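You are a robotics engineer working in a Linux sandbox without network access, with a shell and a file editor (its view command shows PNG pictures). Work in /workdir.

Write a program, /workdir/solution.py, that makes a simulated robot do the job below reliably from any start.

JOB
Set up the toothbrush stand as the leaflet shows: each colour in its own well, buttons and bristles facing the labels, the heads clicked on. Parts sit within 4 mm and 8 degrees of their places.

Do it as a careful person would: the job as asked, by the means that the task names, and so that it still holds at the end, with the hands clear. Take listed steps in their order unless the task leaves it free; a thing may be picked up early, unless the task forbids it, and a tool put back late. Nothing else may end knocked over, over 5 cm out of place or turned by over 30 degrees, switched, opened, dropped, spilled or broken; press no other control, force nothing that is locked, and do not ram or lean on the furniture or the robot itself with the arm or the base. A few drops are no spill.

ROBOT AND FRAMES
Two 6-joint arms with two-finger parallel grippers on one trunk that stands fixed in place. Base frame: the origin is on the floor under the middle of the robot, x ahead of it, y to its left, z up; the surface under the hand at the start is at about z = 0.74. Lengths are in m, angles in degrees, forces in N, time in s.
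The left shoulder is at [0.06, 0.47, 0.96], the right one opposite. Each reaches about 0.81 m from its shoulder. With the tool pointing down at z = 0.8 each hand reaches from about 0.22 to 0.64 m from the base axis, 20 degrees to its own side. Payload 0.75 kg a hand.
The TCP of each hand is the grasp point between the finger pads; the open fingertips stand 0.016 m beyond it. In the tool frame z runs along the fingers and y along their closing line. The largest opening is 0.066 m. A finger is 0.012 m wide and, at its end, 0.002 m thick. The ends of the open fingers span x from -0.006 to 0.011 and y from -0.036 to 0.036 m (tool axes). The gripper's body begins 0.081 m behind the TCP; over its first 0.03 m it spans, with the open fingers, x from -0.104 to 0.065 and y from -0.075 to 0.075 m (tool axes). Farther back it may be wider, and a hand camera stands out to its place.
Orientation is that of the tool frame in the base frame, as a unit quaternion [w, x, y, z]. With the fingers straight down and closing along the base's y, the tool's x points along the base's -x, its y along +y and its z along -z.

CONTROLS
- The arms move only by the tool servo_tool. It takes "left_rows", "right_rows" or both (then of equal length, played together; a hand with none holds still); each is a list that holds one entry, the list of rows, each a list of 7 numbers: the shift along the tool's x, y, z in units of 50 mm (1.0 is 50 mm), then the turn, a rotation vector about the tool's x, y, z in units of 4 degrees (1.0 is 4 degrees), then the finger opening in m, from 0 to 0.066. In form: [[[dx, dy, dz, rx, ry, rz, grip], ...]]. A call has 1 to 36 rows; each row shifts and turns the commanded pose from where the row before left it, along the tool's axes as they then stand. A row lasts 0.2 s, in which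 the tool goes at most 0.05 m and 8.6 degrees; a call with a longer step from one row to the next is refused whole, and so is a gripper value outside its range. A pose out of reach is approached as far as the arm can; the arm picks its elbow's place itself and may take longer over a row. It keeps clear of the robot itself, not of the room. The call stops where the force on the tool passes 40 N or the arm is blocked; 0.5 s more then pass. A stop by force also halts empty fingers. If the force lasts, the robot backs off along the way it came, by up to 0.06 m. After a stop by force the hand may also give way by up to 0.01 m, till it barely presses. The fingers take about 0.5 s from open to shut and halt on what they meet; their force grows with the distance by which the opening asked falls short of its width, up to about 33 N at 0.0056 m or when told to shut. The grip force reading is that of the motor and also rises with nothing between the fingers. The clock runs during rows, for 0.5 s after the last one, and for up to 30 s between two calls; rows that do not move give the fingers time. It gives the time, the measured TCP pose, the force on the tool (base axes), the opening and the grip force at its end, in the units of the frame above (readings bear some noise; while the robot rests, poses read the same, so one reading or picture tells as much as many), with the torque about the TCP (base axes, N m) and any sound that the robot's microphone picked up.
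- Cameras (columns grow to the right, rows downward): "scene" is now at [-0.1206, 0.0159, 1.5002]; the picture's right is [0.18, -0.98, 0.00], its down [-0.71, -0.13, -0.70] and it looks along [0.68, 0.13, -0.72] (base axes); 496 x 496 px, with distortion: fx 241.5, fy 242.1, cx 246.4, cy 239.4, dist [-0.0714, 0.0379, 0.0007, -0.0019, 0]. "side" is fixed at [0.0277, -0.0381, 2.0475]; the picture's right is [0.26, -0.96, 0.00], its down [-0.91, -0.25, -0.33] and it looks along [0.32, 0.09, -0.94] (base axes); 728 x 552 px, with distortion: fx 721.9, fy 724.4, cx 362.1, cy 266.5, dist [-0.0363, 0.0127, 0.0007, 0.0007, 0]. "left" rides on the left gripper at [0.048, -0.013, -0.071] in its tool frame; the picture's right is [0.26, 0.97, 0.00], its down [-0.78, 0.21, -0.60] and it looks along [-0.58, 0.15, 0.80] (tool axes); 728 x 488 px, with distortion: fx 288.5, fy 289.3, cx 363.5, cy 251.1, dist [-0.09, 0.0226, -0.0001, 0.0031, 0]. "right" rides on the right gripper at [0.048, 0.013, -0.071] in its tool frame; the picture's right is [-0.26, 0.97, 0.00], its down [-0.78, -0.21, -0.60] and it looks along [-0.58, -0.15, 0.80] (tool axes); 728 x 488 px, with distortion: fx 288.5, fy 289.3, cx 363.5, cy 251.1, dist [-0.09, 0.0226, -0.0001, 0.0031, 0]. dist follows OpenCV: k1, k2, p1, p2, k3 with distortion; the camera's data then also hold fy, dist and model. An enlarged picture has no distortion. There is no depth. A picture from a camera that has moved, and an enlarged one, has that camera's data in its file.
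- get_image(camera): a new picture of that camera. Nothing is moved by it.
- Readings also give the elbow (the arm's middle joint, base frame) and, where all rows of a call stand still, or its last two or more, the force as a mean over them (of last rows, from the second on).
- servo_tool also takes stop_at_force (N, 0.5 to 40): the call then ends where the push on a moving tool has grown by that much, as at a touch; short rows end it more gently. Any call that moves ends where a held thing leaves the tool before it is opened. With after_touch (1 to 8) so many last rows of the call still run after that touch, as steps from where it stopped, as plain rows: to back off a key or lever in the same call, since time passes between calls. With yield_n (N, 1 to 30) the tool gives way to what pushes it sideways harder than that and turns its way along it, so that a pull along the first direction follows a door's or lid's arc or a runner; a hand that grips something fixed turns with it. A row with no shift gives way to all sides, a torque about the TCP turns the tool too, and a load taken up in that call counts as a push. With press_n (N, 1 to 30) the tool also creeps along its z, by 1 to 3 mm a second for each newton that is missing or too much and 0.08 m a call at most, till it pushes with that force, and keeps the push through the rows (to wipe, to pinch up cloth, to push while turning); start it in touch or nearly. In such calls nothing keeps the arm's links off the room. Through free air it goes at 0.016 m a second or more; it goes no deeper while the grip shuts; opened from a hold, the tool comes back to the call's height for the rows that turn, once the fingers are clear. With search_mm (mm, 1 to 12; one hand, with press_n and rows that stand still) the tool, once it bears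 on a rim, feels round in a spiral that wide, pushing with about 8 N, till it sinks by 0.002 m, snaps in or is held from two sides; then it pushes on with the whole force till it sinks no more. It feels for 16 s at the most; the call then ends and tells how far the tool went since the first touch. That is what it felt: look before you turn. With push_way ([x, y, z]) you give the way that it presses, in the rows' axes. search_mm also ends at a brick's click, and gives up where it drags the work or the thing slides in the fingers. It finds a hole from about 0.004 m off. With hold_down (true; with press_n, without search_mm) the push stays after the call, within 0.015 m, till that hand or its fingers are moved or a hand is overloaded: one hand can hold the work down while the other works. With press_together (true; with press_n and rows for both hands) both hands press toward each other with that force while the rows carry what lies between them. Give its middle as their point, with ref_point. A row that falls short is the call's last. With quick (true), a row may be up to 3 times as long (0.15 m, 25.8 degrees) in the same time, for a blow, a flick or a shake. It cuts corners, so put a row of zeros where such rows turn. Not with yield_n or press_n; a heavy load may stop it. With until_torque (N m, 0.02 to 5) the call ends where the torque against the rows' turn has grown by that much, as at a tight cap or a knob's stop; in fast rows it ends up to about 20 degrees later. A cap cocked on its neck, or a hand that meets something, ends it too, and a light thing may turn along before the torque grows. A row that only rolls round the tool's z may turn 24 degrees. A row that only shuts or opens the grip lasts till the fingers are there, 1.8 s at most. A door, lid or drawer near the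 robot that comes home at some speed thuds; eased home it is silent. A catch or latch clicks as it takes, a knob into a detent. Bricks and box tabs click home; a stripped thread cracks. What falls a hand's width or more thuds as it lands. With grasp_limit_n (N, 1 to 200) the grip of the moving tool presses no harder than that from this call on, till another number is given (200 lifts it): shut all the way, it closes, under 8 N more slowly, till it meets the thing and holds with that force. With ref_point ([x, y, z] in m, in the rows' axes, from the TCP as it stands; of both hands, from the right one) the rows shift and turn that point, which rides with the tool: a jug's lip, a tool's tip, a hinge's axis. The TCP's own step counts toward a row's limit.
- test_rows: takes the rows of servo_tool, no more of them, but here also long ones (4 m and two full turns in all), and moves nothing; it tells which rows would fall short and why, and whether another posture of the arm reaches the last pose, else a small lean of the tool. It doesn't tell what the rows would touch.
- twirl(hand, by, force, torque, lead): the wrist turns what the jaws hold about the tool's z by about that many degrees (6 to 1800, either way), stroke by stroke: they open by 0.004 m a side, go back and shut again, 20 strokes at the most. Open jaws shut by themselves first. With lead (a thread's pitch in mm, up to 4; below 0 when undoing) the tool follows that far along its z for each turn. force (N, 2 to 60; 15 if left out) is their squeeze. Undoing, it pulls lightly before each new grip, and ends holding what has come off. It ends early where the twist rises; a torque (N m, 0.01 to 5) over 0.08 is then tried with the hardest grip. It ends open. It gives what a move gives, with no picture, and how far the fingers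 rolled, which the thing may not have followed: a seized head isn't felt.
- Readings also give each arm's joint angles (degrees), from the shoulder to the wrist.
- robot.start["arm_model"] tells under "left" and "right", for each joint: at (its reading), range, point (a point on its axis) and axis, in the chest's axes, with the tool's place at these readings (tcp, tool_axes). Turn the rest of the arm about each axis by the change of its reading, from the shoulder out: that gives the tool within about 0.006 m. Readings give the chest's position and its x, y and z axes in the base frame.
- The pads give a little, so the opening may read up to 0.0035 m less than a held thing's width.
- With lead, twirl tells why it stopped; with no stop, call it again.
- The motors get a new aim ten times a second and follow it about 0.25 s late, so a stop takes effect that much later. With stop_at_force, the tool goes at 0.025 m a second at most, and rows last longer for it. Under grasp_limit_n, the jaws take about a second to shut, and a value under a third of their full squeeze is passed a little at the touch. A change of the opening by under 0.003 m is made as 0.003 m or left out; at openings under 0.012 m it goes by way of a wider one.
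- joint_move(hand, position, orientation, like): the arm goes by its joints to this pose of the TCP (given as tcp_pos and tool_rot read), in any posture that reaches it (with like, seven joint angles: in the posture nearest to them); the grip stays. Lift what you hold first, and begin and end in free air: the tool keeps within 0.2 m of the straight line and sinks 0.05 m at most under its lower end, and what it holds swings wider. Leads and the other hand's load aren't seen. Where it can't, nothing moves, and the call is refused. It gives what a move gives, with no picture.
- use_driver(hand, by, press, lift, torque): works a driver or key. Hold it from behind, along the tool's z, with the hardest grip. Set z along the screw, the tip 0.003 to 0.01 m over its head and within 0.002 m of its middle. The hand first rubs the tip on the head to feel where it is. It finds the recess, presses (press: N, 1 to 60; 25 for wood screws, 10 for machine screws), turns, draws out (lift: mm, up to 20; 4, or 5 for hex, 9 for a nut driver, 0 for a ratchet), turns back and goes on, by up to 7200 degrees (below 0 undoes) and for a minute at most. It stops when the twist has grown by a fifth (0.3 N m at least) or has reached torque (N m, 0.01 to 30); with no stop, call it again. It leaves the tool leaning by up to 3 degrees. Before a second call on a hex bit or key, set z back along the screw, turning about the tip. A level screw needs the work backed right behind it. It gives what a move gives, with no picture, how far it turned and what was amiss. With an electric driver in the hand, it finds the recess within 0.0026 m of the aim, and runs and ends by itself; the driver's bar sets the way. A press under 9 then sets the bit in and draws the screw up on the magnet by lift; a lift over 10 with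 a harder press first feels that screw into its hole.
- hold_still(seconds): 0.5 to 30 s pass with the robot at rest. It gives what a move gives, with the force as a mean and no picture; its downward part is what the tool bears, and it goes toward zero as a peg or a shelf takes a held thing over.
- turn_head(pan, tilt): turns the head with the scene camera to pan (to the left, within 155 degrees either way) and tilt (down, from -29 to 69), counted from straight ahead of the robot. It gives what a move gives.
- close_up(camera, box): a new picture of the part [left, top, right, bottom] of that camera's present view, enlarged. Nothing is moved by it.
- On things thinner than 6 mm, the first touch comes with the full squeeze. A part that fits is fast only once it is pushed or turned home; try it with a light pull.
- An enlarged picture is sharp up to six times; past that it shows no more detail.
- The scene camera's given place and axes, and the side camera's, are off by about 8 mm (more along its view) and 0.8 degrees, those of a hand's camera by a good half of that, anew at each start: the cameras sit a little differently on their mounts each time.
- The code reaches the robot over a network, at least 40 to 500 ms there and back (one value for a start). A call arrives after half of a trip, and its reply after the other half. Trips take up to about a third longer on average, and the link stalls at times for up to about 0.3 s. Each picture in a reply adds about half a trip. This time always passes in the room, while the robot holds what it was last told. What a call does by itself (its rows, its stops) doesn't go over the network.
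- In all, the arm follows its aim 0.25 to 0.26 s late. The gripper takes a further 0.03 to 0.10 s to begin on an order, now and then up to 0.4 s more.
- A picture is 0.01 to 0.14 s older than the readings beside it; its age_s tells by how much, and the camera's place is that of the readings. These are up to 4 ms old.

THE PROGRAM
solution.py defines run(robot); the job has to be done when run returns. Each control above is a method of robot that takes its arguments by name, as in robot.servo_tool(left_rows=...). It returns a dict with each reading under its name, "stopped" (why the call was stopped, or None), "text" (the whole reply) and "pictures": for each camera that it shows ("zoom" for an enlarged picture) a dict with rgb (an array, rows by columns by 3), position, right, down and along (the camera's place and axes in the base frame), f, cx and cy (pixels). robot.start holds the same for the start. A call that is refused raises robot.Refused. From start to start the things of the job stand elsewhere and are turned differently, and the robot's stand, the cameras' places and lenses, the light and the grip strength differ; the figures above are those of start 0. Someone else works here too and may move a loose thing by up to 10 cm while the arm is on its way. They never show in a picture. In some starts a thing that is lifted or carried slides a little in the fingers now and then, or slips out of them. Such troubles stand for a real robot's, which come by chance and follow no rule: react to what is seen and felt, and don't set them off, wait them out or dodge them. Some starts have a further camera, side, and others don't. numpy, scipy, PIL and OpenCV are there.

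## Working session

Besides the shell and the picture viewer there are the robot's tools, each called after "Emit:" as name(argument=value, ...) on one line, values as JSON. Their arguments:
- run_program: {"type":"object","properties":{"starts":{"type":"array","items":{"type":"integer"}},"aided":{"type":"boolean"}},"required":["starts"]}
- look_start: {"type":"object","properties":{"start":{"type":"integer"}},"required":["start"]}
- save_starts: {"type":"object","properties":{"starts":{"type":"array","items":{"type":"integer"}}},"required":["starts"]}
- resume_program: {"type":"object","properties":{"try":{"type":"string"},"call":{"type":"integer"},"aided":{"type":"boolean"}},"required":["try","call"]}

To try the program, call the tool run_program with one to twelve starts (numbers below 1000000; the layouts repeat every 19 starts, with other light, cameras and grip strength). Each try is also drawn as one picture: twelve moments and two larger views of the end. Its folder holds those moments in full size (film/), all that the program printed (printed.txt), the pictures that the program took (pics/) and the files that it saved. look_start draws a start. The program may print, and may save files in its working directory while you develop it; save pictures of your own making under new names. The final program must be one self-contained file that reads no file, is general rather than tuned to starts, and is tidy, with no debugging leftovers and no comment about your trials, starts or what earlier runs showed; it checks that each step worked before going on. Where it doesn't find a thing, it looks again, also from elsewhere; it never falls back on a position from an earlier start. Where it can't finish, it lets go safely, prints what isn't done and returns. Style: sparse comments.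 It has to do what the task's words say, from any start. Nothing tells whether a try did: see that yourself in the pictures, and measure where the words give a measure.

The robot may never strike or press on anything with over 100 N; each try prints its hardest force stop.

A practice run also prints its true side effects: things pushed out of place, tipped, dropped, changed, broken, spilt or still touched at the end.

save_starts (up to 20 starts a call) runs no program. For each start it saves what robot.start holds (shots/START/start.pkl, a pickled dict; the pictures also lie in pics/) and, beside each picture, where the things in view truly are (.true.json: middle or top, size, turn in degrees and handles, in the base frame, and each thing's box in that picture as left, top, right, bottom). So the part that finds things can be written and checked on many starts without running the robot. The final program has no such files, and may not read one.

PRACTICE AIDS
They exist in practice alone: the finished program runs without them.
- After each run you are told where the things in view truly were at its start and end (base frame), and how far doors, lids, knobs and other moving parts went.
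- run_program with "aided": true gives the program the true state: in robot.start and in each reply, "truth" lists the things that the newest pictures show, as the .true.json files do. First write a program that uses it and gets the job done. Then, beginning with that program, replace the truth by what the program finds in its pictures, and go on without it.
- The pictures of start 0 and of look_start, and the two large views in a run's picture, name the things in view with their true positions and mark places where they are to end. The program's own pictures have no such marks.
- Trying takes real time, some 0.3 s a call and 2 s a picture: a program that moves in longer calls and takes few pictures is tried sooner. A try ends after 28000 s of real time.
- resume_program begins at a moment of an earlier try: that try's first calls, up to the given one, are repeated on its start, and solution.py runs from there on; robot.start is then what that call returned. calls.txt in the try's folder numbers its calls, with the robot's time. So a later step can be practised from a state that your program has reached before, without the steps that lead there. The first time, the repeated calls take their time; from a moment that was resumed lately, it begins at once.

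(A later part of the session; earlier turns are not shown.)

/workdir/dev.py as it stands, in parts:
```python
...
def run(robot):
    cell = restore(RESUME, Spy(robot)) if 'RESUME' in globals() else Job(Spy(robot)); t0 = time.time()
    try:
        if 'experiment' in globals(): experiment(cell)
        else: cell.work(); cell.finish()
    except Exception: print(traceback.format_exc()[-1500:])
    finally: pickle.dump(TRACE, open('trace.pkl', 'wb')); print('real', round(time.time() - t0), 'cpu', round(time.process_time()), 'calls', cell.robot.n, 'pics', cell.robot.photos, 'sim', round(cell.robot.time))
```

Emit:
run_program(starts=[57,58,59,60,61,62,63,64,65,66,67,68], aided=true)

```text
start 57: the program ran to its end; ended at 2353 s after 1070 calls; force stops 3, the hardest at 42 N; side effects: none; picture: runs/028_start57/film.png
truly, at the start (base frame, m): toothbrush stand middle [0.361, 0.069, 0.753], turned -67.0 degrees; pink brush handle middle [0.576, 0.253, 0.831], turned -60.0 degrees; pink ring middle [0.482, 0.138, 0.744], turned -134.0 degrees; brush hood middle [0.602, -0.142, 0.785], turned -1.0 degrees; blue brush handle middle [0.357, 0.442, 0.831], turned -138.0 degrees; blue ring middle [0.511, 0.052, 0.744], turned 4.0 degrees; brush hood middle [0.443, -0.1, 0.785], turned -41.0 degrees; green brush handle middle [0.364, 0.325, 0.831], turned -55.0 degrees; green ring middle [0.508, 0.189, 0.744], turned -84.0 degrees; brush hood middle [0.513, -0.231, 0.785], turned -9.0 degrees; sand timer middle [0.486, -0.011, 0.781], turned 127.0 degrees; brush head middle [0.308, -0.129, 0.786], turned -68.0 degrees; brush head middle [0.325, -0.171, 0.786], turned -68.0 degrees; brush head middle [0.341, -0.213, 0.786], turned -68.0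 degrees; peg block middle [0.326, -0.171, 0.75], turned -68.0 degrees; toothbrush stand leaflet middle [0.744, 0.161, 0.873], turned -93.0 degrees
truly, at the end (base frame, m): toothbrush stand middle [0.362, 0.069, 0.753], turned -67.0 degrees; pink brush handle middle [0.464, 0.185, 0.754], turned -67.0 degrees; pink ring middle [0.549, 0.224, 0.751], turned 139.0 degrees; brush hood middle [0.602, -0.142, 0.785], turned -1.0 degrees; blue brush handle middle [0.355, 0.094, 0.837], turned -56.0 degrees; blue ring middle [0.355, 0.094, 0.9], turned 12.0 degrees; brush hood middle [0.443, -0.1, 0.785], turned -41.0 degrees; green brush handle middle [0.376, 0.046, 0.837], turned -67.0 degrees; green ring middle [0.376, 0.046, 0.9], turned -93.0 degrees; brush hood middle [0.513, -0.231, 0.785], turned -9.0 degrees; sand timer middle [0.396, -0.002, 0.791], turned 132.0 degrees; brush head middle [0.348, 0.131, 0.776], turned -82.0 degrees; brush head middle [0.351, 0.166, 0.771], turned 113.0 degrees; brush head middle [0.234, 0.183, 0.747], turned -22.0 degrees
  DROP green handle lift call 132
  DROP head lift call 551
Setback: the head is not in the hand as it should be
Setback: the head is not in the hand as it should be
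  STOP 668 stopped in row 3 (left hand): the force on the tool passed its limit at 42 N (the readings are from after the stop); the commanded pose is now the mea
Setback: the head is not where it was
  LOSE head call 685 pic 129
  STOP 746 stopped in row 3 (right hand): the force on the tool passed its limit at 40 N (the readings are from after the stop); the commanded pose is now the me
Setback: the head is not where it was
  LOSE head call 761 pic 144
  STOP 816 stopped in row 2 (right hand): the force on the tool passed its limit at 40 N (the readings are from after the stop); the commanded pose is now the me
Setback: the head is not where it was
  LOSE head call 831 pic 159
Setback: the head is too close to something
Setback: the head cannot be gripped
Setback: the head cannot be gripped
Setback: the head cannot be gripped
Setback: the head cannot be gripped
Setback: the head cannot be gripped
Setback: the head cannot be gripped
Setback: the head cannot be gripped
Setback: the head cannot be gripped
Setback: the head cannot be gripped
Setback: the head cannot be gripped
Setback: the head cannot be gripped
Setback: the head cannot be gripped
Setback: the head cannot be gripped
Setback: the head cannot be gripped
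Setback: the head cannot be gripped
Setback: the head cannot be gripped
Setback: the head cannot be gripped
Setback: the head cannot be gripped
Setback: the head cannot be gripped
Setback: the head cannot be gripped
Setback: the head cannot be gripped
Setback: the head cannot be gripped
Setback: the head cannot be gripped
Setback: the head cannot be gripped
Not done: head on the pink handle, head on the blue handle, head on the green handle, hood on the pink handle, hood on the blue handle, hood on the green handle
real 2464 cpu 763 calls 1070 pics 231 sim 2353

start 58: the program ran to its end; ended at 729 s after 311 calls; force stops 0; side effects: none; picture: runs/028_start58/film.png
truly, at the start (base frame, m): toothbrush stand middle [0.424, 0.095, 0.753], turned -94.0 degrees; pink brush handle middle [0.475, 0.34, 0.831], turned -94.0 degrees; pink ring middle [0.426, 0.371, 0.744], turned -40.0 degrees; brush hood middle [0.574, -0.213, 0.785], turned -47.0 degrees; blue brush handle middle [0.531, 0.306, 0.831], turned -98.0 degrees; blue ring middle [0.513, 0.174, 0.744], turned 17.0 degrees; brush hood middle [0.255, -0.1, 0.785], turned 2.0 degrees; green brush handle middle [0.62, 0.202, 0.831], turned -84.0 degrees; green ring middle [0.395, 0.475, 0.744], turned 94.0 degrees; brush hood middle [0.543, -0.033, 0.785], turned -81.0 degrees; sand timer middle [0.342, 0.136, 0.781], turned -153.0 degrees; brush head middle [0.363, -0.088, 0.786], turned -76.0 degrees; brush head middle [0.374, -0.132, 0.786], turned -76.0 degrees; brush head middle [0.385, -0.176, 0.786], turned -76.0 degrees; peg block middle [0.375, -0.132, 0.75], turned -76.0 degrees
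truly, at the end (base frame, m): toothbrush stand middle [0.424, 0.095, 0.753], turned -94.0 degrees; pink brush handle middle [0.475, 0.34, 0.831], turned -94.0 degrees; pink ring middle [0.426, 0.371, 0.744], turned -40.0 degrees; brush hood middle [0.574, -0.213, 0.785], turned -47.0 degrees; blue brush handle middle [0.531, 0.306, 0.831], turned -98.0 degrees; blue ring middle [0.513, 0.174, 0.744], turned 17.0 degrees; brush hood middle [0.255, -0.1, 0.785], turned 2.0 degrees; green brush handle middle [0.62, 0.202, 0.831], turned -84.0 degrees; green ring middle [0.395, 0.475, 0.744], turned 94.0 degrees; brush hood middle [0.543, -0.033, 0.785], turned -81.0 degrees; sand timer middle [0.281, 0.104, 0.752], turned 116.0 degrees; brush head middle [0.363, -0.088, 0.786], turned -76.0 degrees; brush head middle [0.374, -0.132, 0.786], turned -76.0 degrees; brush head middle [0.385, -0.176, 0.786], turned -76.0 degrees
  DROP timer high call 75
Setback: the timer is not where it was
  LOSE timer call 79 pic 23
Setback: the timer is not where it was
  LOSE timer call 89 pic 28
Setback: the timer is not where it was
  LOSE timer call 99 pic 33
Setback: the timer cannot be gripped
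Setback: the timer cannot be gripped
Setback: the timer cannot be gripped
Setback: the timer cannot be gripped
Setback: the timer cannot be gripped
Setback: the timer is not where it was
  LOSE timer call 144 pic 48
Setback: the timer is not where it was
  LOSE timer call 154 pic 53
Setback: the timer cannot be gripped
Setback: the timer is not where it was
  LOSE timer call 171 pic 60
Setback: the timer cannot be gripped
Setback: the timer cannot be gripped
Setback: the timer cannot be gripped
Setback: the timer cannot be gripped
Setback: the timer cannot be gripped
Setback: the timer is not where it was
  LOSE timer call 216 pic 75
Setback: the timer cannot be gripped
Setback: the timer cannot be gripped
Setback: the timer cannot be gripped
Setback: the timer cannot be gripped
Setback: the timer cannot be gripped
Setback: the timer is not where it was
  LOSE timer call 261 pic 90
Setback: the timer cannot be gripped
Setback: the timer cannot be gripped
Setback: the timer is not where it was
  LOSE timer call 285 pic 99
Setback: the timer cannot be gripped
Setback: the timer cannot be gripped
Setback: the timer cannot be gripped
Not done: timer on the stand, pink handle on the stand, blue handle on the stand, green handle on the stand, pink ring on the pink handle, blue ring on the blue handle, green ring on the green handle, head on the pink handle, head on the blue handle, head on the green handle, hood on the pink handle, hood on the blue handle, hood on the green handle
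real 640 cpu 86 calls 311 pics 109 sim 729

start 59: the program ran to its end; ended at 2331 s after 1224 calls; force stops 0; side effects: none; picture: runs/028_start59/film.png
truly, at the start (base frame, m): toothbrush stand middle [0.5, 0.169, 0.753], turned 112.0 degrees; pink brush handle middle [0.635, 0.349, 0.831], turned -82.0 degrees; pink ring middle [0.588, 0.364, 0.744], turned -148.0 degrees; brush hood middle [0.301, 0.164, 0.785], turned 172.0 degrees; blue brush handle middle [0.479, 0.342, 0.831], turned -73.0 degrees; blue ring middle [0.357, 0.115, 0.744], turned 2.0 degrees; brush hood middle [0.301, 0.087, 0.785], turned -68.0 degrees; green brush handle middle [0.637, 0.234, 0.831], turned -74.0 degrees; green ring middle [0.267, 0.291, 0.744], turned 121.0 degrees; brush hood middle [0.583, -0.2, 0.785], turned 164.0 degrees; sand timer middle [0.497, -0.232, 0.781], turned 128.0 degrees; brush head middle [0.502, -0.008, 0.786], turned -93.0 degrees; brush head middle [0.5, -0.053, 0.786], turned -93.0 degrees; brush head middle [0.497, -0.098, 0.786], turned -93.0 degrees; peg block middle [0.501, -0.053, 0.75], turned -93.0 degrees
truly, at the end (base frame, m): toothbrush stand middle [0.5, 0.169, 0.753], turned 112.0 degrees; pink brush handle middle [0.525, 0.095, 0.837], turned 110.0 degrees; pink ring middle [0.525, 0.095, 0.9], turned -179.0 degrees; brush hood middle [0.526, 0.094, 0.941], turned 49.0 degrees; blue brush handle middle [0.506, 0.143, 0.837], turned 115.0 degrees; blue ring middle [0.505, 0.143, 0.9], turned 167.0 degrees; brush hood middle [0.487, 0.19, 0.941], turned -125.0 degrees; green brush handle middle [0.487, 0.192, 0.837], turned 112.0 degrees; green ring middle [0.487, 0.191, 0.9], turned 21.0 degrees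; brush hood middle [0.506, 0.143, 0.941], turned -15.0 degrees; sand timer middle [0.468, 0.239, 0.791], turned -35.0 degrees; brush head middle [0.488, 0.192, 0.941], turned 112.0 degrees; brush head middle [0.507, 0.143, 0.941], turned 114.0 degrees; brush head middle [0.526, 0.095, 0.941], turned 113.0 degrees
  DROP blue ring lift call 367
Setback: the blue ring is not where it was
  LOSE blue ring call 370 pic 71
  DROP hood high call 912
Setback: the hood is not where it was
  LOSE hood call 916 pic 166
Done.
real 1830 cpu 102 calls 1224 pics 221 sim 2331

start 60: the simulator could not run this start; take another

start 61: the program ran to its end; ended at 2061 s after 934 calls; force stops 0; side effects: none; picture: runs/028_start61/film.png
truly, at the start (base frame, m): toothbrush stand middle [0.514, 0.073, 0.753], turned -112.0 degrees; pink brush handle middle [0.346, 0.278, 0.831], turned -113.0 degrees; pink ring middle [0.316, 0.38, 0.744], turned 56.0 degrees; brush hood middle [0.235, -0.117, 0.785], turned -40.0 degrees; blue brush handle middle [0.429, 0.429, 0.831], turned -124.0 degrees; blue ring middle [0.401, 0.084, 0.744], turned -164.0 degrees; brush hood middle [0.588, -0.102, 0.785], turned 81.0 degrees; green brush handle middle [0.395, 0.211, 0.831], turned -99.0 degrees; green ring middle [0.378, 0.387, 0.744], turned -124.0 degrees; brush hood middle [0.499, -0.306, 0.785], turned -92.0 degrees; sand timer middle [0.344, 0.043, 0.781], turned -47.0 degrees; brush head middle [0.366, -0.099, 0.786], turned -65.0 degrees; brush head middle [0.385, -0.14, 0.786], turned -65.0 degrees; brush head middle [0.404, -0.181, 0.786], turned -65.0 degrees; peg block middle [0.386, -0.14, 0.75], turned -65.0 degrees
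truly, at the end (base frame, m): toothbrush stand middle [0.514, 0.073, 0.753], turned -112.0 degrees; pink brush handle middle [0.547, 0.144, 0.837], turned -111.0 degrees; pink ring middle [0.547, 0.144, 0.9], turned 155.0 degrees; brush hood middle [0.324, 0.101, 0.785], turned -180.0 degrees; blue brush handle middle [0.527, 0.095, 0.837], turned -112.0 degrees; blue ring middle [0.527, 0.095, 0.9], turned -131.0 degrees; brush hood middle [0.588, -0.102, 0.785], turned 81.0 degrees; green brush handle middle [0.508, 0.047, 0.837], turned -112.0 degrees; green ring middle [0.507, 0.047, 0.9], turned 99.0 degrees; brush hood middle [0.499, -0.306, 0.785], turned -92.0 degrees; sand timer middle [0.488, -0.001, 0.791], turned -63.0 degrees; brush head middle [0.336, -0.141, 0.747], turned 39.0 degrees; brush head middle [0.526, 0.096, 0.941], turned -112.0 degrees; brush head middle [0.546, 0.144, 0.941], turned -111.0 degrees
  DROP head high call 504
Setback: the head is not where it was
  LOSE head call 508 pic 98
Setback: no way for the right arm
Setback: the head cannot be gripped
Setback: the head cannot be gripped
Setback: the head cannot be gripped
Setback: the head cannot be gripped
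Setback: the head cannot be gripped
Setback: the head cannot be gripped
Setback: the head cannot be gripped
Setback: the head cannot be gripped
Setback: the head cannot be gripped
Setback: the head cannot be gripped
Setback: the head cannot be gripped
Setback: the head cannot be gripped
Setback: the head cannot be gripped
Setback: the head cannot be gripped
Setback: the head cannot be gripped
Setback: the head cannot be gripped
Setback: the head cannot be gripped
Setback: the head cannot be gripped
Setback: the head cannot be gripped
Setback: the head cannot be gripped
Setback: the head cannot be gripped
Setback: the head cannot be gripped
Setback: the head cannot be gripped
Setback: the head cannot be gripped
Setback: the head cannot be gripped
Setback: the head cannot be gripped
Setback: the head cannot be gripped
Setback: the head cannot be gripped
Not done: head on the green handle, hood on the pink handle, hood on the blue handle, hood on the green handle
real 1769 cpu 262 calls 934 pics 196 sim 2061

start 62: the program ran to its end; ended at 2081 s after 1102 calls; force stops 0; side effects: none; picture: runs/028_start62/film.png
truly, at the start (base frame, m): toothbrush stand middle [0.467, 0.193, 0.753], turned 161.0 degrees; pink brush handle middle [0.516, 0.387, 0.831], turned -71.0 degrees; pink ring middle [0.409, 0.362, 0.744], turned -16.0 degrees; brush hood middle [0.457, -0.155, 0.785], turned 21.0 degrees; blue brush handle middle [0.487, 0.465, 0.831], turned -79.0 degrees; blue ring middle [0.282, 0.288, 0.744], turned 108.0 degrees; brush hood middle [0.656, 0.093, 0.785], turned -13.0 degrees; green brush handle middle [0.516, 0.303, 0.831], turned -81.0 degrees; green ring middle [0.569, 0.433, 0.744], turned -56.0 degrees; brush hood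 middle [0.574, -0.158, 0.785], turned -44.0 degrees; sand timer middle [0.512, 0.077, 0.781], turned 93.0 degrees; brush head middle [0.583, 0.032, 0.786], turned -95.0 degrees; brush head middle [0.579, -0.013, 0.786], turned -95.0 degrees; brush head middle [0.576, -0.057, 0.786], turned -95.0 degrees; peg block middle [0.58, -0.013, 0.75], turned -95.0 degrees
truly, at the end (base frame, m): toothbrush stand middle [0.467, 0.193, 0.753], turned 161.0 degrees; pink brush handle middle [0.54, 0.164, 0.837], turned 162.0 degrees; pink ring middle [0.54, 0.164, 0.9], turned 99.0 degrees; brush hood middle [0.491, 0.181, 0.941], turned 115.0 degrees; blue brush handle middle [0.49, 0.181, 0.837], turned 158.0 degrees; blue ring middle [0.491, 0.181, 0.9], turned -125.0 degrees; brush hood middle [0.539, 0.164, 0.941], turned -21.0 degrees; green brush handle middle [0.441, 0.197, 0.837], turned 165.0 degrees; green ring middle [0.441, 0.198, 0.9], turned -87.0 degrees; brush hood middle [0.441, 0.198, 0.941], turned -13.0 degrees; sand timer middle [0.392, 0.214, 0.791], turned -40.0 degrees; brush head middle [0.54, 0.165, 0.941], turned 163.0 degrees; brush head middle [0.491, 0.182, 0.941], turned 157.0 degrees; brush head middle [0.441, 0.198, 0.941], turned 164.0 degrees
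  DROP pink ring seat call 379
  DROP head lift call 533
Setback: the hood does not go in
Done.
real 1815 cpu 104 calls 1102 pics 199 sim 2081

start 63: the program ran to its end; ended at 1468 s after 886 calls; force stops 0; side effects: none; picture: runs/028_start63/film.png
truly, at the start (base frame, m): toothbrush stand middle [0.518, 0.147, 0.753], turned 4.0 degrees; pink brush handle middle [0.546, 0.314, 0.831], turned -55.0 degrees; pink ring middle [0.346, 0.308, 0.744], turned -142.0 degrees; brush hood middle [0.218, 0.031, 0.785], turned 8.0 degrees; blue brush handle middle [0.449, 0.429, 0.831], turned -127.0 degrees; blue ring middle [0.547, 0.249, 0.744], turned -74.0 degrees; brush hood middle [0.544, -0.164, 0.785], turned 62.0 degrees; green brush handle middle [0.44, 0.266, 0.831], turned -106.0 degrees; green ring middle [0.486, 0.283, 0.744], turned 86.0 degrees; brush hood middle [0.277, 0.016, 0.785], turned 112.0 degrees; sand timer middle [0.359, 0.164, 0.781], turned 117.0 degrees; brush head middle [0.412, 0.025, 0.786], turned -65.0 degrees; brush head middle [0.431, -0.015, 0.786], turned -65.0 degrees; brush head middle [0.45, -0.056, 0.786], turned -65.0 degrees; peg block middle [0.432, -0.015, 0.75], turned -65.0 degrees; toothbrush stand leaflet middle [0.751, 0.216, 0.873], turned -91.0 degrees
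truly, at the end (base frame, m): toothbrush stand middle [0.518, 0.147, 0.753], turned 4.0 degrees; pink brush handle middle [0.44, 0.147, 0.837], turned 4.0 degrees; pink ring middle [0.44, 0.147, 0.9], turned -16.0 degrees; brush hood middle [0.545, 0.153, 0.941], turned -172.0 degrees; blue brush handle middle [0.492, 0.15, 0.837], turned 5.0 degrees; blue ring middle [0.491, 0.15, 0.9], turned -81.0 degrees; brush hood middle [0.44, 0.147, 0.941], turned -3.0 degrees; green brush handle middle [0.543, 0.153, 0.837], turned 5.0 degrees; green ring middle [0.544, 0.153, 0.9], turned 81.0 degrees; brush hood middle [0.491, 0.149, 0.941], turned 151.0 degrees; sand timer middle [0.595, 0.157, 0.791], turned -92.0 degrees; brush head middle [0.492, 0.149, 0.941], turned 5.0 degrees; brush head middle [0.544, 0.152, 0.941], turned 6.0 degrees; brush head middle [0.44, 0.146, 0.941], turned 4.0 degrees
  DROP timer lift call 74
Setback: the timer is not where it was
  LOSE timer call 77 pic 23
  DROP head seat call 532
Done.
real 1328 cpu 68 calls 886 pics 160 sim 1468

start 64: the program did not end by itself; ended at 44027 s after 22759 calls; force stops 0; side effects: tb ring green is still touched; picture: runs/028_start64/film.png
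truly, at the start (base frame, m): toothbrush stand middle [0.583, 0.146, 0.753], turned -83.0 degrees; pink brush handle middle [0.402, 0.271, 0.831], turned -44.0 degrees; pink ring middle [0.421, 0.355, 0.744], turned -169.0 degrees; brush hood middle [0.277, -0.145, 0.785], turned 135.0 degrees; blue brush handle middle [0.531, 0.387, 0.831], turned -82.0 degrees; blue ring middle [0.512, 0.324, 0.744], turned 116.0 degrees; brush hood middle [0.474, 0.08, 0.785], turned -162.0 degrees; green brush handle middle [0.484, 0.259, 0.831], turned -86.0 degrees; green ring middle [0.486, 0.134, 0.744], turned 62.0 degrees; brush hood middle [0.493, -0.013, 0.785], turned 107.0 degrees; sand timer middle [0.4, 0.138, 0.781], turned 91.0 degrees; brush head middle [0.46, -0.11, 0.786], turned -92.0 degrees; brush head middle [0.459, -0.155, 0.786], turned -92.0 degrees; brush head middle [0.457, -0.2, 0.786], turned -92.0 degrees; peg block middle [0.46, -0.155, 0.75], turned -92.0 degrees; toothbrush stand leaflet middle [0.753, 0.125, 0.873], turned -90.0 degrees
truly, at the end (base frame, m): toothbrush stand middle [0.583, 0.146, 0.753], turned -83.0 degrees; pink brush handle middle [0.402, 0.271, 0.831], turned -44.0 degrees; pink ring middle [0.421, 0.355, 0.744], turned -169.0 degrees; brush hood middle [0.277, -0.145, 0.785], turned 135.0 degrees; blue brush handle middle [0.531, 0.387, 0.831], turned -82.0 degrees; blue ring middle [0.512, 0.324, 0.744], turned 116.0 degrees; brush hood middle [0.491, 0.209, 0.754], turned 154.0 degrees; green brush handle middle [0.484, 0.259, 0.831], turned -86.0 degrees; green ring middle [0.28, 0.017, 0.777], turned 80.0 degrees; brush hood middle [0.316, 0.143, 0.785], turned 127.0 degrees; sand timer middle [0.388, -0.006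, 0.752], turned 136.0 degrees; brush head middle [0.46, -0.11, 0.786], turned -92.0 degrees; brush head middle [0.459, -0.155, 0.786], turned -92.0 degrees; brush head middle [0.457, -0.2, 0.786], turned -92.0 degrees; peg block middle [0.46, -0.155, 0.75], turned -92.0 degrees; toothbrush stand leaflet middle [0.753, 0.125, 0.873], turned -90.0 degrees
  DROP timer way call 69
Setback: the timer is not where it was
  LOSE timer call 73 pic 22
  DROP hood way call 98
Setback: the hood is not where it was
  LOSE hood call 102 pic 29
Setback: the timer is not where it was
  LOSE timer call 1322 pic 256
Setback: the timer is not where it was
  LOSE timer call 1539 pic 299
Setback: the timer is not where it was
  LOSE timer call 2200 pic 425
Setback: the timer is not where it was
  LOSE timer call 2259 pic 439
Setback: the timer is not where it was
  LOSE timer call 4767 pic 896
Setback: the timer is not where it was
  LOSE timer call 4831 pic 910
Setback: the timer is not where it was
  LOSE timer call 5679 pic 1070
Setback: the timer is not where it was
  LOSE timer call 6660 pic 1252
Setback: the timer is not where it was
  LOSE timer call 7081 pic 1331
Setback: the timer is not where it was
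  LOSE timer call 7248 pic 1365
Setback: the timer is not where it was
  LOSE timer call 8195 pic 1538
Setback: the timer is not where it was
  LOSE timer call 11042 pic 2056
Setback: the timer is not where it was
  LOSE timer call 14537 pic 2696
Setback: the timer is not where it was
  LOSE timer call 14641 pic 2719
Setback: the timer is not where it was
  LOSE timer call 16693 pic 3099
Setback: the timer is not where it was
  LOSE timer call 16862 pic 3131
Setback: the timer is not where it was
  LOSE timer call 17785 pic 3297
Setback: the timer is not where it was
  LOSE timer call 18318 pic 3401
Setback: the timer is not where it was
  LOSE timer call 20393 pic 3783
Setback: the timer is not where it was
  LOSE timer call 20504 pic 3806
Setback: the timer is not where it was
  LOSE timer call 22118 pic 4103

start 65: the program ran to its end; ended at 1921 s after 892 calls; force stops 0; side effects: none; picture: runs/028_start65/film.png
truly, at the start (base frame, m): toothbrush stand middle [0.533, 0.031, 0.753], turned 156.0 degrees; pink brush handle middle [0.591, 0.263, 0.831], turned -70.0 degrees; pink ring middle [0.378, 0.117, 0.744], turned -20.0 degrees; brush hood middle [0.534, 0.161, 0.785], turned 66.0 degrees; blue brush handle middle [0.662, 0.325, 0.831], turned -141.0 degrees; blue ring middle [0.345, 0.191, 0.744], turned -141.0 degrees; brush hood middle [0.282, -0.014, 0.785], turned -22.0 degrees; green brush handle middle [0.404, 0.234, 0.831], turned -52.0 degrees; green ring middle [0.552, 0.336, 0.744], turned 145.0 degrees; brush hood middle [0.337, -0.103, 0.785], turned -3.0 degrees; sand timer middle [0.281, -0.185, 0.781], turned -172.0 degrees; brush head middle [0.484, -0.114, 0.786], turned -88.0 degrees; brush head middle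 [0.486, -0.159, 0.786], turned -88.0 degrees; brush head middle [0.488, -0.204, 0.786], turned -88.0 degrees; peg block middle [0.487, -0.159, 0.75], turned -88.0 degrees
truly, at the end (base frame, m): toothbrush stand middle [0.533, 0.031, 0.753], turned 156.0 degrees; pink brush handle middle [0.602, -0.005, 0.837], turned 156.0 degrees; pink ring middle [0.603, -0.005, 0.9], turned -16.0 degrees; brush hood middle [0.535, 0.162, 0.785], turned 65.0 degrees; blue brush handle middle [0.555, 0.016, 0.837], turned 153.0 degrees; blue ring middle [0.555, 0.016, 0.9], turned 1.0 degrees; brush hood middle [0.282, -0.014, 0.785], turned -22.0 degrees; green brush handle middle [0.508, 0.038, 0.837], turned 155.0 degrees; green ring middle [0.508, 0.038, 0.9], turned -10.0 degrees; brush hood middle [0.337, -0.103, 0.785], turned -3.0 degrees; sand timer middle [0.461, 0.059, 0.791], turned 59.0 degrees; brush head middle [0.555, 0.017, 0.941], turned 156.0 degrees; brush head middle [0.603, -0.004, 0.941], turned 157.0 degrees; brush head middle [0.551, -0.074, 0.747], turned 160.0 degrees
  DROP pink ring way call 316
Setback: the pink ring is not where it was
  LOSE pink ring call 320 pic 64
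  DROP head way call 529
Setback: the head is not where it was
  LOSE head call 533 pic 102
Setback: the head cannot be gripped
Setback: the head cannot be gripped
Setback: the head cannot be gripped
Setback: the head cannot be gripped
Setback: the head cannot be gripped
Setback: the head cannot be gripped
Setback: the head cannot be gripped
Setback: the head cannot be gripped
Setback: the head cannot be gripped
Setback: the head cannot be gripped
Setback: the head cannot be gripped
Setback: the head cannot be gripped
Setback: the head cannot be gripped
Setback: the head cannot be gripped
Setback: the head cannot be gripped
Setback: the head cannot be gripped
Setback: the head cannot be gripped
Setback: the head cannot be gripped
Setback: the head cannot be gripped
Setback: the head cannot be gripped
Setback: the head cannot be gripped
Setback: the head cannot be gripped
Setback: the head cannot be gripped
Setback: the head cannot be gripped
Setback: the head cannot be gripped
Setback: the head cannot be gripped
Setback: the head cannot be gripped
Setback: the head cannot be gripped
Not done: head on the green handle, hood on the pink handle, hood on the blue handle, hood on the green handle
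real 1741 cpu 293 calls 892 pics 189 sim 1920

start 66: the program ran to its end; ended at 1822 s after 1104 calls; force stops 0; side effects: none; picture: runs/028_start66/film.png
truly, at the start (base frame, m): toothbrush stand middle [0.54, 0.18, 0.753], turned 109.0 degrees; pink brush handle middle [0.457, 0.388, 0.831], turned -100.0 degrees; pink ring middle [0.46, 0.642, 0.744], turned -72.0 degrees; brush hood middle [0.397, 0.127, 0.785], turned 105.0 degrees; blue brush handle middle [0.643, 0.513, 0.831], turned -113.0 degrees; blue ring middle [0.348, 0.367, 0.744], turned 178.0 degrees; brush hood middle [0.655, 0.102, 0.785], turned 62.0 degrees; green brush handle middle [0.54, 0.352, 0.831], turned -62.0 degrees; green ring middle [0.589, 0.437, 0.744], turned -49.0 degrees; brush hood middle [0.397, 0.049, 0.785], turned 180.0 degrees; sand timer middle [0.391, 0.261, 0.781], turned 50.0 degrees; brush head middle [0.388, -0.023, 0.786], turned -66.0 degrees; brush head middle [0.406, -0.064, 0.786], turned -66.0 degrees; brush head middle [0.425, -0.105, 0.786], turned -66.0 degrees; peg block middle [0.407, -0.064, 0.75], turned -66.0 degrees
truly, at the end (base frame, m): toothbrush stand middle [0.54, 0.18, 0.753], turned 109.0 degrees; pink brush handle middle [0.562, 0.105, 0.837], turned 105.0 degrees; pink ring middle [0.562, 0.105, 0.9], turned -4.0 degrees; brush hood middle [0.528, 0.204, 0.941], turned -5.0 degrees; blue brush handle middle [0.545, 0.155, 0.837], turned 108.0 degrees; blue ring middle [0.545, 0.154, 0.9], turned -58.0 degrees; brush hood middle [0.562, 0.104, 0.941], turned 38.0 degrees; green brush handle middle [0.528, 0.203, 0.837], turned 109.0 degrees; green ring middle [0.528, 0.204, 0.9], turned -73.0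 degrees; brush hood middle [0.545, 0.154, 0.941], turned -161.0 degrees; sand timer middle [0.511, 0.253, 0.791], turned -166.0 degrees; brush head middle [0.529, 0.204, 0.941], turned 110.0 degrees; brush head middle [0.546, 0.155, 0.941], turned 110.0 degrees; brush head middle [0.563, 0.105, 0.941], turned 110.0 degrees
  DROP pink handle seat call 186
  DROP head high call 557
Setback: the head is not where it was
  LOSE head call 561 pic 105
Done.
real 1561 cpu 85 calls 1104 pics 198 sim 1822

start 67: the program ran to its end; ended at 2046 s after 818 calls; force stops 0; side effects: none; picture: runs/028_start67/film.png
truly, at the start (base frame, m): toothbrush stand middle [0.344, 0.227, 0.753], turned -62.0 degrees; pink brush handle middle [0.4, 0.383, 0.831], turned -59.0 degrees; pink ring middle [0.5, 0.556, 0.744], turned 86.0 degrees; brush hood middle [0.362, -0.146, 0.785], turned 178.0 degrees; blue brush handle middle [0.467, 0.482, 0.831], turned -102.0 degrees; blue ring middle [0.416, 0.072, 0.744], turned -66.0 degrees; brush hood middle [0.57, 0.055, 0.785], turned -51.0 degrees; green brush handle middle [0.547, 0.363, 0.831], turned -61.0 degrees; green ring middle [0.506, 0.293, 0.744], turned 3.0 degrees; brush hood middle [0.519, -0.078, 0.785], turned -126.0 degrees; sand timer middle [0.629, -0.147, 0.781], turned -62.0 degrees; brush head middle [0.446, 0.008, 0.786], turned -109.0 degrees; brush head middle [0.432, -0.034, 0.786], turned -109.0 degrees; brush head middle [0.418, -0.077, 0.786], turned -109.0 degrees; peg block middle [0.433, -0.035, 0.75], turned -109.0 degrees; toothbrush stand leaflet middle [0.739, 0.175, 0.873], turned -82.0 degrees
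truly, at the end (base frame, m): toothbrush stand middle [0.344, 0.227, 0.753], turned -62.0 degrees; pink brush handle middle [0.289, -0.059, 0.831], turned 30.0 degrees; pink ring middle [0.5, 0.556, 0.744], turned 86.0 degrees; brush hood middle [0.362, -0.146, 0.785], turned 178.0 degrees; blue brush handle middle [0.467, 0.482, 0.831], turned -102.0 degrees; blue ring middle [0.416, 0.072, 0.744], turned -66.0 degrees; brush hood middle [0.57, 0.055, 0.785], turned -51.0 degrees; green brush handle middle [0.387, 0.363, 0.754], turned -111.0 degrees; green ring middle [0.508, 0.291, 0.744], turned 3.0 degrees; brush hood middle [0.519, -0.078, 0.785], turned -126.0 degrees; sand timer middle [0.385, 0.16, 0.791], turned -44.0 degrees; brush head middle [0.446, 0.008, 0.786], turned -109.0 degrees; brush head middle [0.432, -0.034, 0.786], turned -109.0 degrees; brush head middle [0.418, -0.077, 0.786], turned -109.0 degrees
  DROP green handle way call 127
Setback: the green handle is not where it was
  LOSE green handle call 131 pic 34
Setback: the green handle does not show its button
Setback: the green handle does not show its button
Setback: the green handle does not show its button
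Setback: the green handle does not show its button
Setback: the green handle does not show its button
Setback: the green handle does not show its button
Setback: the green handle does not show its button
Setback: the green handle does not show its button
Setback: the green handle does not show its button
Setback: the green handle does not show its button
Setback: the green handle does not show its button
Setback: the green handle does not show its button
Setback: the green handle does not show its button
Setback: the green handle does not show its button
Setback: the green handle does not show its button
Setback: the green handle does not show its button
  DROP green ring lift call 638
Setback: the green ring is not where it was
  LOSE green ring call 641 pic 157
Setback: the pink handle faces another way
Setback: the green handle cannot be gripped
Setback: the green handle cannot be gripped
Setback: the green handle cannot be gripped
Setback: the green handle cannot be gripped
Setback: the green handle cannot be gripped
Setback: the green handle cannot be gripped
Setback: the green handle cannot be gripped
Setback: the green handle cannot be gripped
Setback: the green handle cannot be gripped
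Setback: the green handle cannot be gripped
Setback: the green handle cannot be gripped
Not done: pink handle on the stand, blue handle on the stand, green handle on the stand, pink ring on the pink handle, blue ring on the blue handle, green ring on the green handle, head on the pink handle, head on the blue handle, head on the green handle, hood on the pink handle, hood on the blue handle, hood on the green handle
real 1464 cpu 212 calls 818 pics 199 sim 2046

start 68: the program ran to its end; ended at 1861 s after 890 calls; force stops 0; side effects: tb hood on the floor; picture: runs/028_start68/film.png
truly, at the start (base frame, m): toothbrush stand middle [0.385, 0.136, 0.753], turned -103.0 degrees; pink brush handle middle [0.469, 0.434, 0.831], turned -111.0 degrees; pink ring middle [0.525, 0.176, 0.744], turned 28.0 degrees; brush hood middle [0.317, -0.143, 0.785], turned 107.0 degrees; blue brush handle middle [0.482, 0.515, 0.831], turned -123.0 degrees; blue ring middle [0.481, 0.06, 0.744], turned 2.0 degrees; brush hood middle [0.598, 0.136, 0.785], turned 29.0 degrees; green brush handle middle [0.507, 0.272, 0.831], turned -79.0 degrees; green ring middle [0.535, 0.386, 0.744], turned -111.0 degrees; brush hood middle [0.601, -0.042, 0.785], turned 89.0 degrees; sand timer middle [0.488, 0.118, 0.781], turned -110.0 degrees; brush head middle [0.471, -0.036, 0.786], turned -108.0 degrees; brush head middle [0.457, -0.079, 0.786], turned -108.0 degrees; brush head middle [0.443, -0.122, 0.786], turned -108.0 degrees; peg block middle [0.458, -0.08, 0.75], turned -108.0 degrees
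truly, at the end (base frame, m): toothbrush stand middle [0.386, 0.134, 0.753], turned -104.0 degrees; pink brush handle middle [0.409, 0.208, 0.837], turned -105.0 degrees; pink ring middle [0.408, 0.208, 0.9], turned 20.0 degrees; brush hood middle [0.907, 0.502, 0.014], turned 16.0 degrees; blue brush handle middle [0.396, 0.158, 0.837], turned -105.0 degrees; blue ring middle [0.396, 0.158, 0.9], turned 159.0 degrees; brush hood middle [0.408, 0.208, 0.941], turned 21.0 degrees; green brush handle middle [0.384, 0.108, 0.837], turned -115.0 degrees; green ring middle [0.385, 0.108, 0.9], turned -177.0 degrees; brush hood middle [0.601, -0.042, 0.785], turned 89.0 degrees; sand timer middle [0.372, 0.057, 0.791], turned -120.0 degrees; brush head middle [0.383, 0.108, 0.941], turned -115.0 degrees; brush head middle [0.408, 0.209, 0.941], turned -103.0 degrees; brush head middle [0.395, 0.159, 0.941], turned -104.0 degrees
  DROP timer seat call 85
Setback: no way for the left arm
  DROP hood high call 659
Setback: the hood is not where it was
  LOSE hood call 663 pic 122
Setback: the hood is not in the hand as it should be
Setback: the hood is not in the hand as it should be
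Setback: the hood is not in the hand as it should be
Setback: no way for the right arm
Setback: no way for the right arm
Setback: no way for the right arm
Setback: no way for the right arm
Setback: no way for the right arm
Setback: no way for the right arm
Setback: no way for the right arm
Setback: no way for the right arm
Setback: no way for the right arm
Setback: no way for the right arm
Setback: no way for the right arm
Setback: no way for the right arm
Setback: no way for the right arm
Setback: no way for the right arm
Setback: no way for the right arm
Setback: no way for the right arm
Setback: no way for the right arm
Setback: no way for the right arm
Setback: no way for the right arm
Setback: no way for the right arm
Setback: no way for the right arm
Setback: no way for the right arm
Setback: no way for the right arm
Setback: no way for the right arm
Setback: no way for the right arm
  STOP 884 stopped in row 1 (right hand): the force on the tool changed by as much as was asked; the commanded pose now lies on the row's line, as far along as t
Not done: hood on the blue handle, hood on the green handle
real 1847 cpu 266 calls 890 pics 185 sim 1861
```

```bash
cd /workdir
df -h /workdir | tail -1; du -sh runs/028_start64; ls runs/028_start64 | head -5; grep -c TAKE runs/028_start64/log.txt; grep -E "TAKE|PUT|Setback|LOSE|DROP" runs/028_start64/log.txt | head -50 | cut -c1-150
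```

```text
/dev/vda        252G  9.4G   72G  12% /
2.3G	runs/028_start64
calls.txt
film
film.png
log.txt
o000.jpg
446
TAKE timer left tilt 35 cost 0.2 call 60 t 116 
  DROP timer way call 69
Setback: the timer is not where it was
  LOSE timer call 73 pic 22
TAKE hood right tilt 40 cost 5.1 call 85 t 181 RELAY
  DROP hood way call 98
Setback: the hood is not where it was
  LOSE hood call 102 pic 29
TAKE hood right tilt 35 cost 5.0 call 114 t 248 RELAY
  PUT hood [ 0.7 -1.1 -0.  -0.   0.   0.4]   true[10.  -3.8 -0.  -0. ] 
TAKE green ring left tilt 15 cost 5.0 call 183 t 368 RELAY
  PUT green ring [-1.1  0.6 -0.  -0.   0.   0. ]   true[10.1 -2.1 -0.  -0. ] 
TAKE green ring right tilt 15 cost 5.0 call 236 t 471 RELAY
  PUT green ring [ 0.2 -0.2 -0.   0.   0.  -0.1]   true[ 9.2 -2.3 -0.  -0. ] 
TAKE green ring right tilt 15 cost 5.0 call 285 t 567 RELAY
  PUT green ring [ 0.3 -0.2 -0.   0.   0.   0.2]   true[ 9.2 -2.2 -0.  -0. ] 
TAKE green ring right tilt 15 cost 5.0 call 337 t 667 RELAY
  PUT green ring [ 0.6  0.7 -0.   0.   0.   0.1]   true[ 9.7 -2.5 -0.  -0. ] 
TAKE green ring right tilt 15 cost 5.0 call 383 t 759 RELAY
  PUT green ring [ 1.3  2.7 -0.   0.   0.   0.2]   true[ 8.9 -1.7 -0.  -0. ] 
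TAKE green ring right tilt 15 cost 5.0 call 431 t 853 RELAY
  PUT green ring [ 0.   2.9 -0.   0.   0.   0.3]   true[ 8.8 -2.2 -0.  -0. ] 
TAKE green ring right tilt 15 cost 5.0 call 482 t 952 RELAY
  PUT green ring [ 1.   0.3 -0.   0.   0.  -0.1]   true[ 9.1 -1.9 -0.  -0. ] 
TAKE green ring right tilt 15 cost 5.0 call 528 t 1044 RELAY
  PUT green ring [-0.  -0.6 -0.   0.   0.   0.1]   true[ 8.8 -1.6 -0.  -0. ] 
TAKE green ring right tilt 15 cost 5.0 call 577 t 1140 RELAY
  PUT green ring [ 0.5 -0.2 -0.   0.   0.  -0.1]   true[ 9.4 -2.3 -0.  -0. ] 
TAKE green ring right tilt 15 cost 5.0 call 625 t 1235 RELAY
  PUT green ring [ 0.5  0.1 -0.   0.   0.  -0.2]   true[ 8.6 -2.  -0.  -0. ] 
TAKE green ring right tilt 15 cost 5.0 call 671 t 1327 RELAY
  PUT green ring [ 0.4  0.5 -0.   0.   0.  -0.2]   true[ 8.5 -1.6 -0.  -0. ] 
TAKE green ring right tilt 15 cost 5.0 call 718 t 1421 RELAY
  PUT green ring [ 0.2 -0.5 -0.   0.   0.   0.1]   true[ 9.1 -1.6 -0.  -0. ] 
TAKE green ring right tilt 15 cost 5.0 call 766 t 1516 RELAY
  PUT green ring [ 0.4 -0.8 -0.   0.   0.   0. ]   true[ 9.2 -1.8 -0.  -0. ] 
TAKE green ring right tilt 15 cost 5.0 call 812 t 1608 RELAY
  PUT green ring [-0.1 -0.5 -0.   0.   0.  -0.1]   true[ 8.8 -1.5 -0.  -0. ] 
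TAKE green ring right tilt 15 cost 5.0 call 878 t 1722 RELAY
  PUT green ring [ 0.4  0.4 -0.   0.   0.   0.1]   true[ 8.4 -1.7 -0.  -0. ] 
TAKE green ring right tilt 15 cost 5.0 call 924 t 1815 RELAY
  PUT green ring [ 0.6  0.7 -0.   0.   0.  -0. ]   true[ 8.8 -1.5 -0.  -0. ] 
TAKE green ring right tilt 15 cost 5.0 call 970 t 1908 RELAY
  PUT green ring [-0.4 -0.2 -0.   0.   0.   0. ]   true[ 8.6 -2.1 -0.  -0. ] 
TAKE green ring right tilt 15 cost 5.0 call 1022 t 2007 RELAY
  PUT green ring [ 0.2  0.7 -0.   0.  -0.  -0.1]   true[ 9.3 -1.4 -0.  -0. ] 
TAKE green ring right tilt 15 cost 5.0 call 1068 t 2100 RELAY
  PUT green ring [ 1.   0.8 -0.   0.   0.  -0. ]   true[ 9.1 -1.5 -0.  -0. ] 
TAKE green ring right tilt 15 cost 5.0 call 1118 t 2196 RELAY
  PUT green ring [-0.   0.7 -0.   0.  -0.   0.1]   true[ 9.2 -1.3 -0.  -0. ] 
```

```bash
cd /workdir && rm -rf runs/028_start64/pics/0[1-9]* runs/028_start64/pics/[1-9]* runs/028_start64/o[1-9]??*.jpg runs/028_start64/state[1-9]????.pkl runs/028_start64/state[1-9]???.pkl 2>/dev/null; du -sh runs/028_start64; for r in 027 028; do echo $r; grep -h "PUT .* handle" runs/${r}_start*/log.txt | sed 's/.*askew//' | awk '{printf "%s/%s ", $1, $NF}'; echo; done; for s in 57 68; do echo == $s; grep -E "TAKE|PUT|Setback|LOSE|DROP|STOP" runs/028_start$s/log.txt | uniq | head -48 | cut -c1-150; done
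```

```text
21M	runs/028_start64
027
-1.0/0.5] 0.4/] 0.9/-0.4] -0.4/-0.1] 1.0/-0.7] -0.0/0.2] -3.5/] -0.4/0.2] 0.7/-0.7] 0.3/0.4] 0.9/] 0.2/0.2] 0.7/-0.3] 1.3/-0.6] 0.5/-1.4] 1.6/2.6] 1.4/1.5] 1.9/] -0.8/] -0.1/-1.2] 0.1/-0.9] -0.3/0.5] 0.2/] 0.4/0.3] -0.1/-0.1] -1.4/0.5] 1.3/-0.8] 0.3/1.1] 0.6/0.4] 0.0/0.8] 0.4/0.5] -0.6/0.4] -2.0/] -0.5/] -0.3/0.1] -0.0/-0.6] 
028
-0.3/-0.9] 1.8/-0.9] -1.5/-1.2] -0.3/1.4] 2.7/1.3] -0.6/0.1] 0.0/0.4] 0.5/-0.1] 0.4/-0.3] -0.3/0.6] 0.3/0.1] 2.6/-0.8] 0.4/0.4] 1.0/0.9] 0.3/0.3] 0.6/0.4] -1.3/0.9] 0.0/0.4] -1.8/3.1] 1.2/1.3] 1.5/1.5] 92.1/] -0.1/0.6] -0.5/0.2] -0.5/0.3] 
== 57
TAKE timer right tilt 25 cost 0.0 call 60 t 118 
  PUT timer [-0.1 -0.2  0.5  0.1 -0.  -0. ]   true[ 2.1  0.1  0.4 -0. ] 
TAKE green handle left tilt 20 cost 0.0 call 118 t 221 
  DROP green handle lift call 132
  PUT green handle [ 0.3 -0.   0.3 -0.2 -0.  -0.2] askew -0.3  true[ 3.1  0.8  0.2 -0.9] 
TAKE blue handle left tilt 20 cost 0.1 call 190 t 365 
  PUT blue handle [ 0.1  0.2  0.2 -0.2 -0.1  1.8] askew 1.8  true[ 3.  -0.7  0.2 -0.9] 
TAKE pink handle left tilt 20 cost 0.0 call 250 t 486 
  PUT pink handle [ 0.   0.1  0.5 -0.  -0.1 -1.5] askew -1.5  true[ 3.4  0.4  0.4 -1.2] 
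TAKE pink ring left tilt 15 cost 0.0 call 330 t 609 
  PUT pink ring [-0.2 -0.4  0.2  0.1 -0.   0.2]   true[3.5 0.7 0.9 0. ] 
TAKE blue ring left tilt 15 cost 0.0 call 395 t 705 
  PUT blue ring [0.2 0.1 0.1 0.  0.1 0.7]   true[ 3.3  0.5  0.4 -0. ] 
TAKE green ring left tilt 15 cost 0.0 call 475 t 816 
  PUT green ring [-0.1  0.   0.2 -0.  -0.   0. ]   true[3.1 1.  0.5 0. ] 
TAKE head left tilt 30 cost 0.3 call 539 t 909 
  DROP head lift call 551
Setback: the head is not in the hand as it should be
  PUT head [ 1.9 -0.  -0.   0.  -0.  -0.6] askew -98.6  true[ 3.   0.5 -0.   0.4] 
TAKE head left tilt 40 cost 0.3 call 614 t 1061 
  STOP 668 stopped in row 3 (left hand): the force on the tool passed its limit at 42 N (the readings are from after the stop); the commanded pose is 
Setback: the head is not where it was
  LOSE head call 685 pic 129
TAKE head right tilt 35 cost 3.2 call 692 t 1209 
  STOP 746 stopped in row 3 (right hand): the force on the tool passed its limit at 40 N (the readings are from after the stop); the commanded pose is
Setback: the head is not where it was
  LOSE head call 761 pic 144
TAKE head right tilt 40 cost 4.1 call 768 t 1361 
  STOP 816 stopped in row 2 (right hand): the force on the tool passed its limit at 40 N (the readings are from after the stop); the commanded pose is
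Setback: the head is not where it was
  LOSE head call 831 pic 159
TAKE head left tilt 70 cost 4.9 call 892 t 1759 
Setback: the head is too close to something
Setback: the head cannot be gripped
== 68
TAKE timer left tilt 25 cost 0.0 call 62 t 140 
  DROP timer seat call 85
TAKE pink handle left tilt 15 cost 0.0 call 107 t 240 
  PUT pink handle [-0.3  0.2  0.4  0.  -0.1 -0.2] askew -0.1  true[-1.2  4.1  0.3  0.6] 
TAKE green handle left tilt 20 cost 0.0 call 163 t 356 
  PUT green handle [ 0.   0.2  0.6  0.1  0.  -0.4] askew -0.5  true[0.3 3.8 0.5 0.2] 
TAKE blue handle left tilt 15 cost 0.1 call 236 t 494 
  PUT blue handle [-0.8 -0.3  0.4  0.  -0.1 -0.4] askew -0.5  true[-0.6  3.7  0.3  0.3] 
TAKE pink ring left tilt 15 cost 0.0 call 289 t 614 
  PUT pink ring [ 0.4 -0.2  0.3  0.1  0.   0.2]   true[-1.4  4.4  0.7 -0. ] 
TAKE blue ring left tilt 10 cost 0.0 call 353 t 726 
  PUT blue ring [-0.3 -0.3 -0.2 -0.   0.   0.2]   true[-0.6  4.1  0.1 -0. ] 
TAKE green ring left tilt 15 cost 0.0 call 414 t 839 
  PUT green ring [-0.2  0.4  0.3 -0.1  0.   0.5]   true[0.1 4.  0.7 0. ] 
TAKE head left tilt 30 cost 0.5 call 473 t 942 
Setback: no way for the left arm
TAKE head left tilt 55 cost 4.0 call 474 t 942 
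  PUT head [-0.2  0.1  0.4 -0.4 -0.2  0.2] askew 0.2  true[-0.3  4.7  0.6 -0.1] click
TAKE head right tilt 50 cost 2.6 call 535 t 1070 
  PUT head [-0.3  0.6  0.2  0.  -0.5 -0.1] askew -0.3  true[-0.3  4.   0.3  0.4] click
TAKE head right tilt 40 cost 0.7 call 589 t 1171 
  PUT head [-0.4  0.5  0.3 -0.1  0.  -0.3] askew -0.8  true[ 0.5  4.9  0.5 -0.2] click
TAKE hood left tilt 35 cost 0.0 call 646 t 1275 
  DROP hood high call 659
Setback: the hood is not where it was
  LOSE hood call 663 pic 122
TAKE hood left tilt 30 cost 0.0 call 669 t 1325 
  PUT hood [-0.6 -0.5 -0.   0.  -0.  -0.3]   true[-0.8  4.5  0.2 -0. ] 
TAKE hood right tilt 50 cost 0.4 call 731 t 1442 
Setback: the hood is not in the hand as it should be
Setback: no way for the right arm
  STOP 884 stopped in row 1 (right hand): the force on the tool changed by as much as was asked; the commanded pose now lies on the row's line, as far
```

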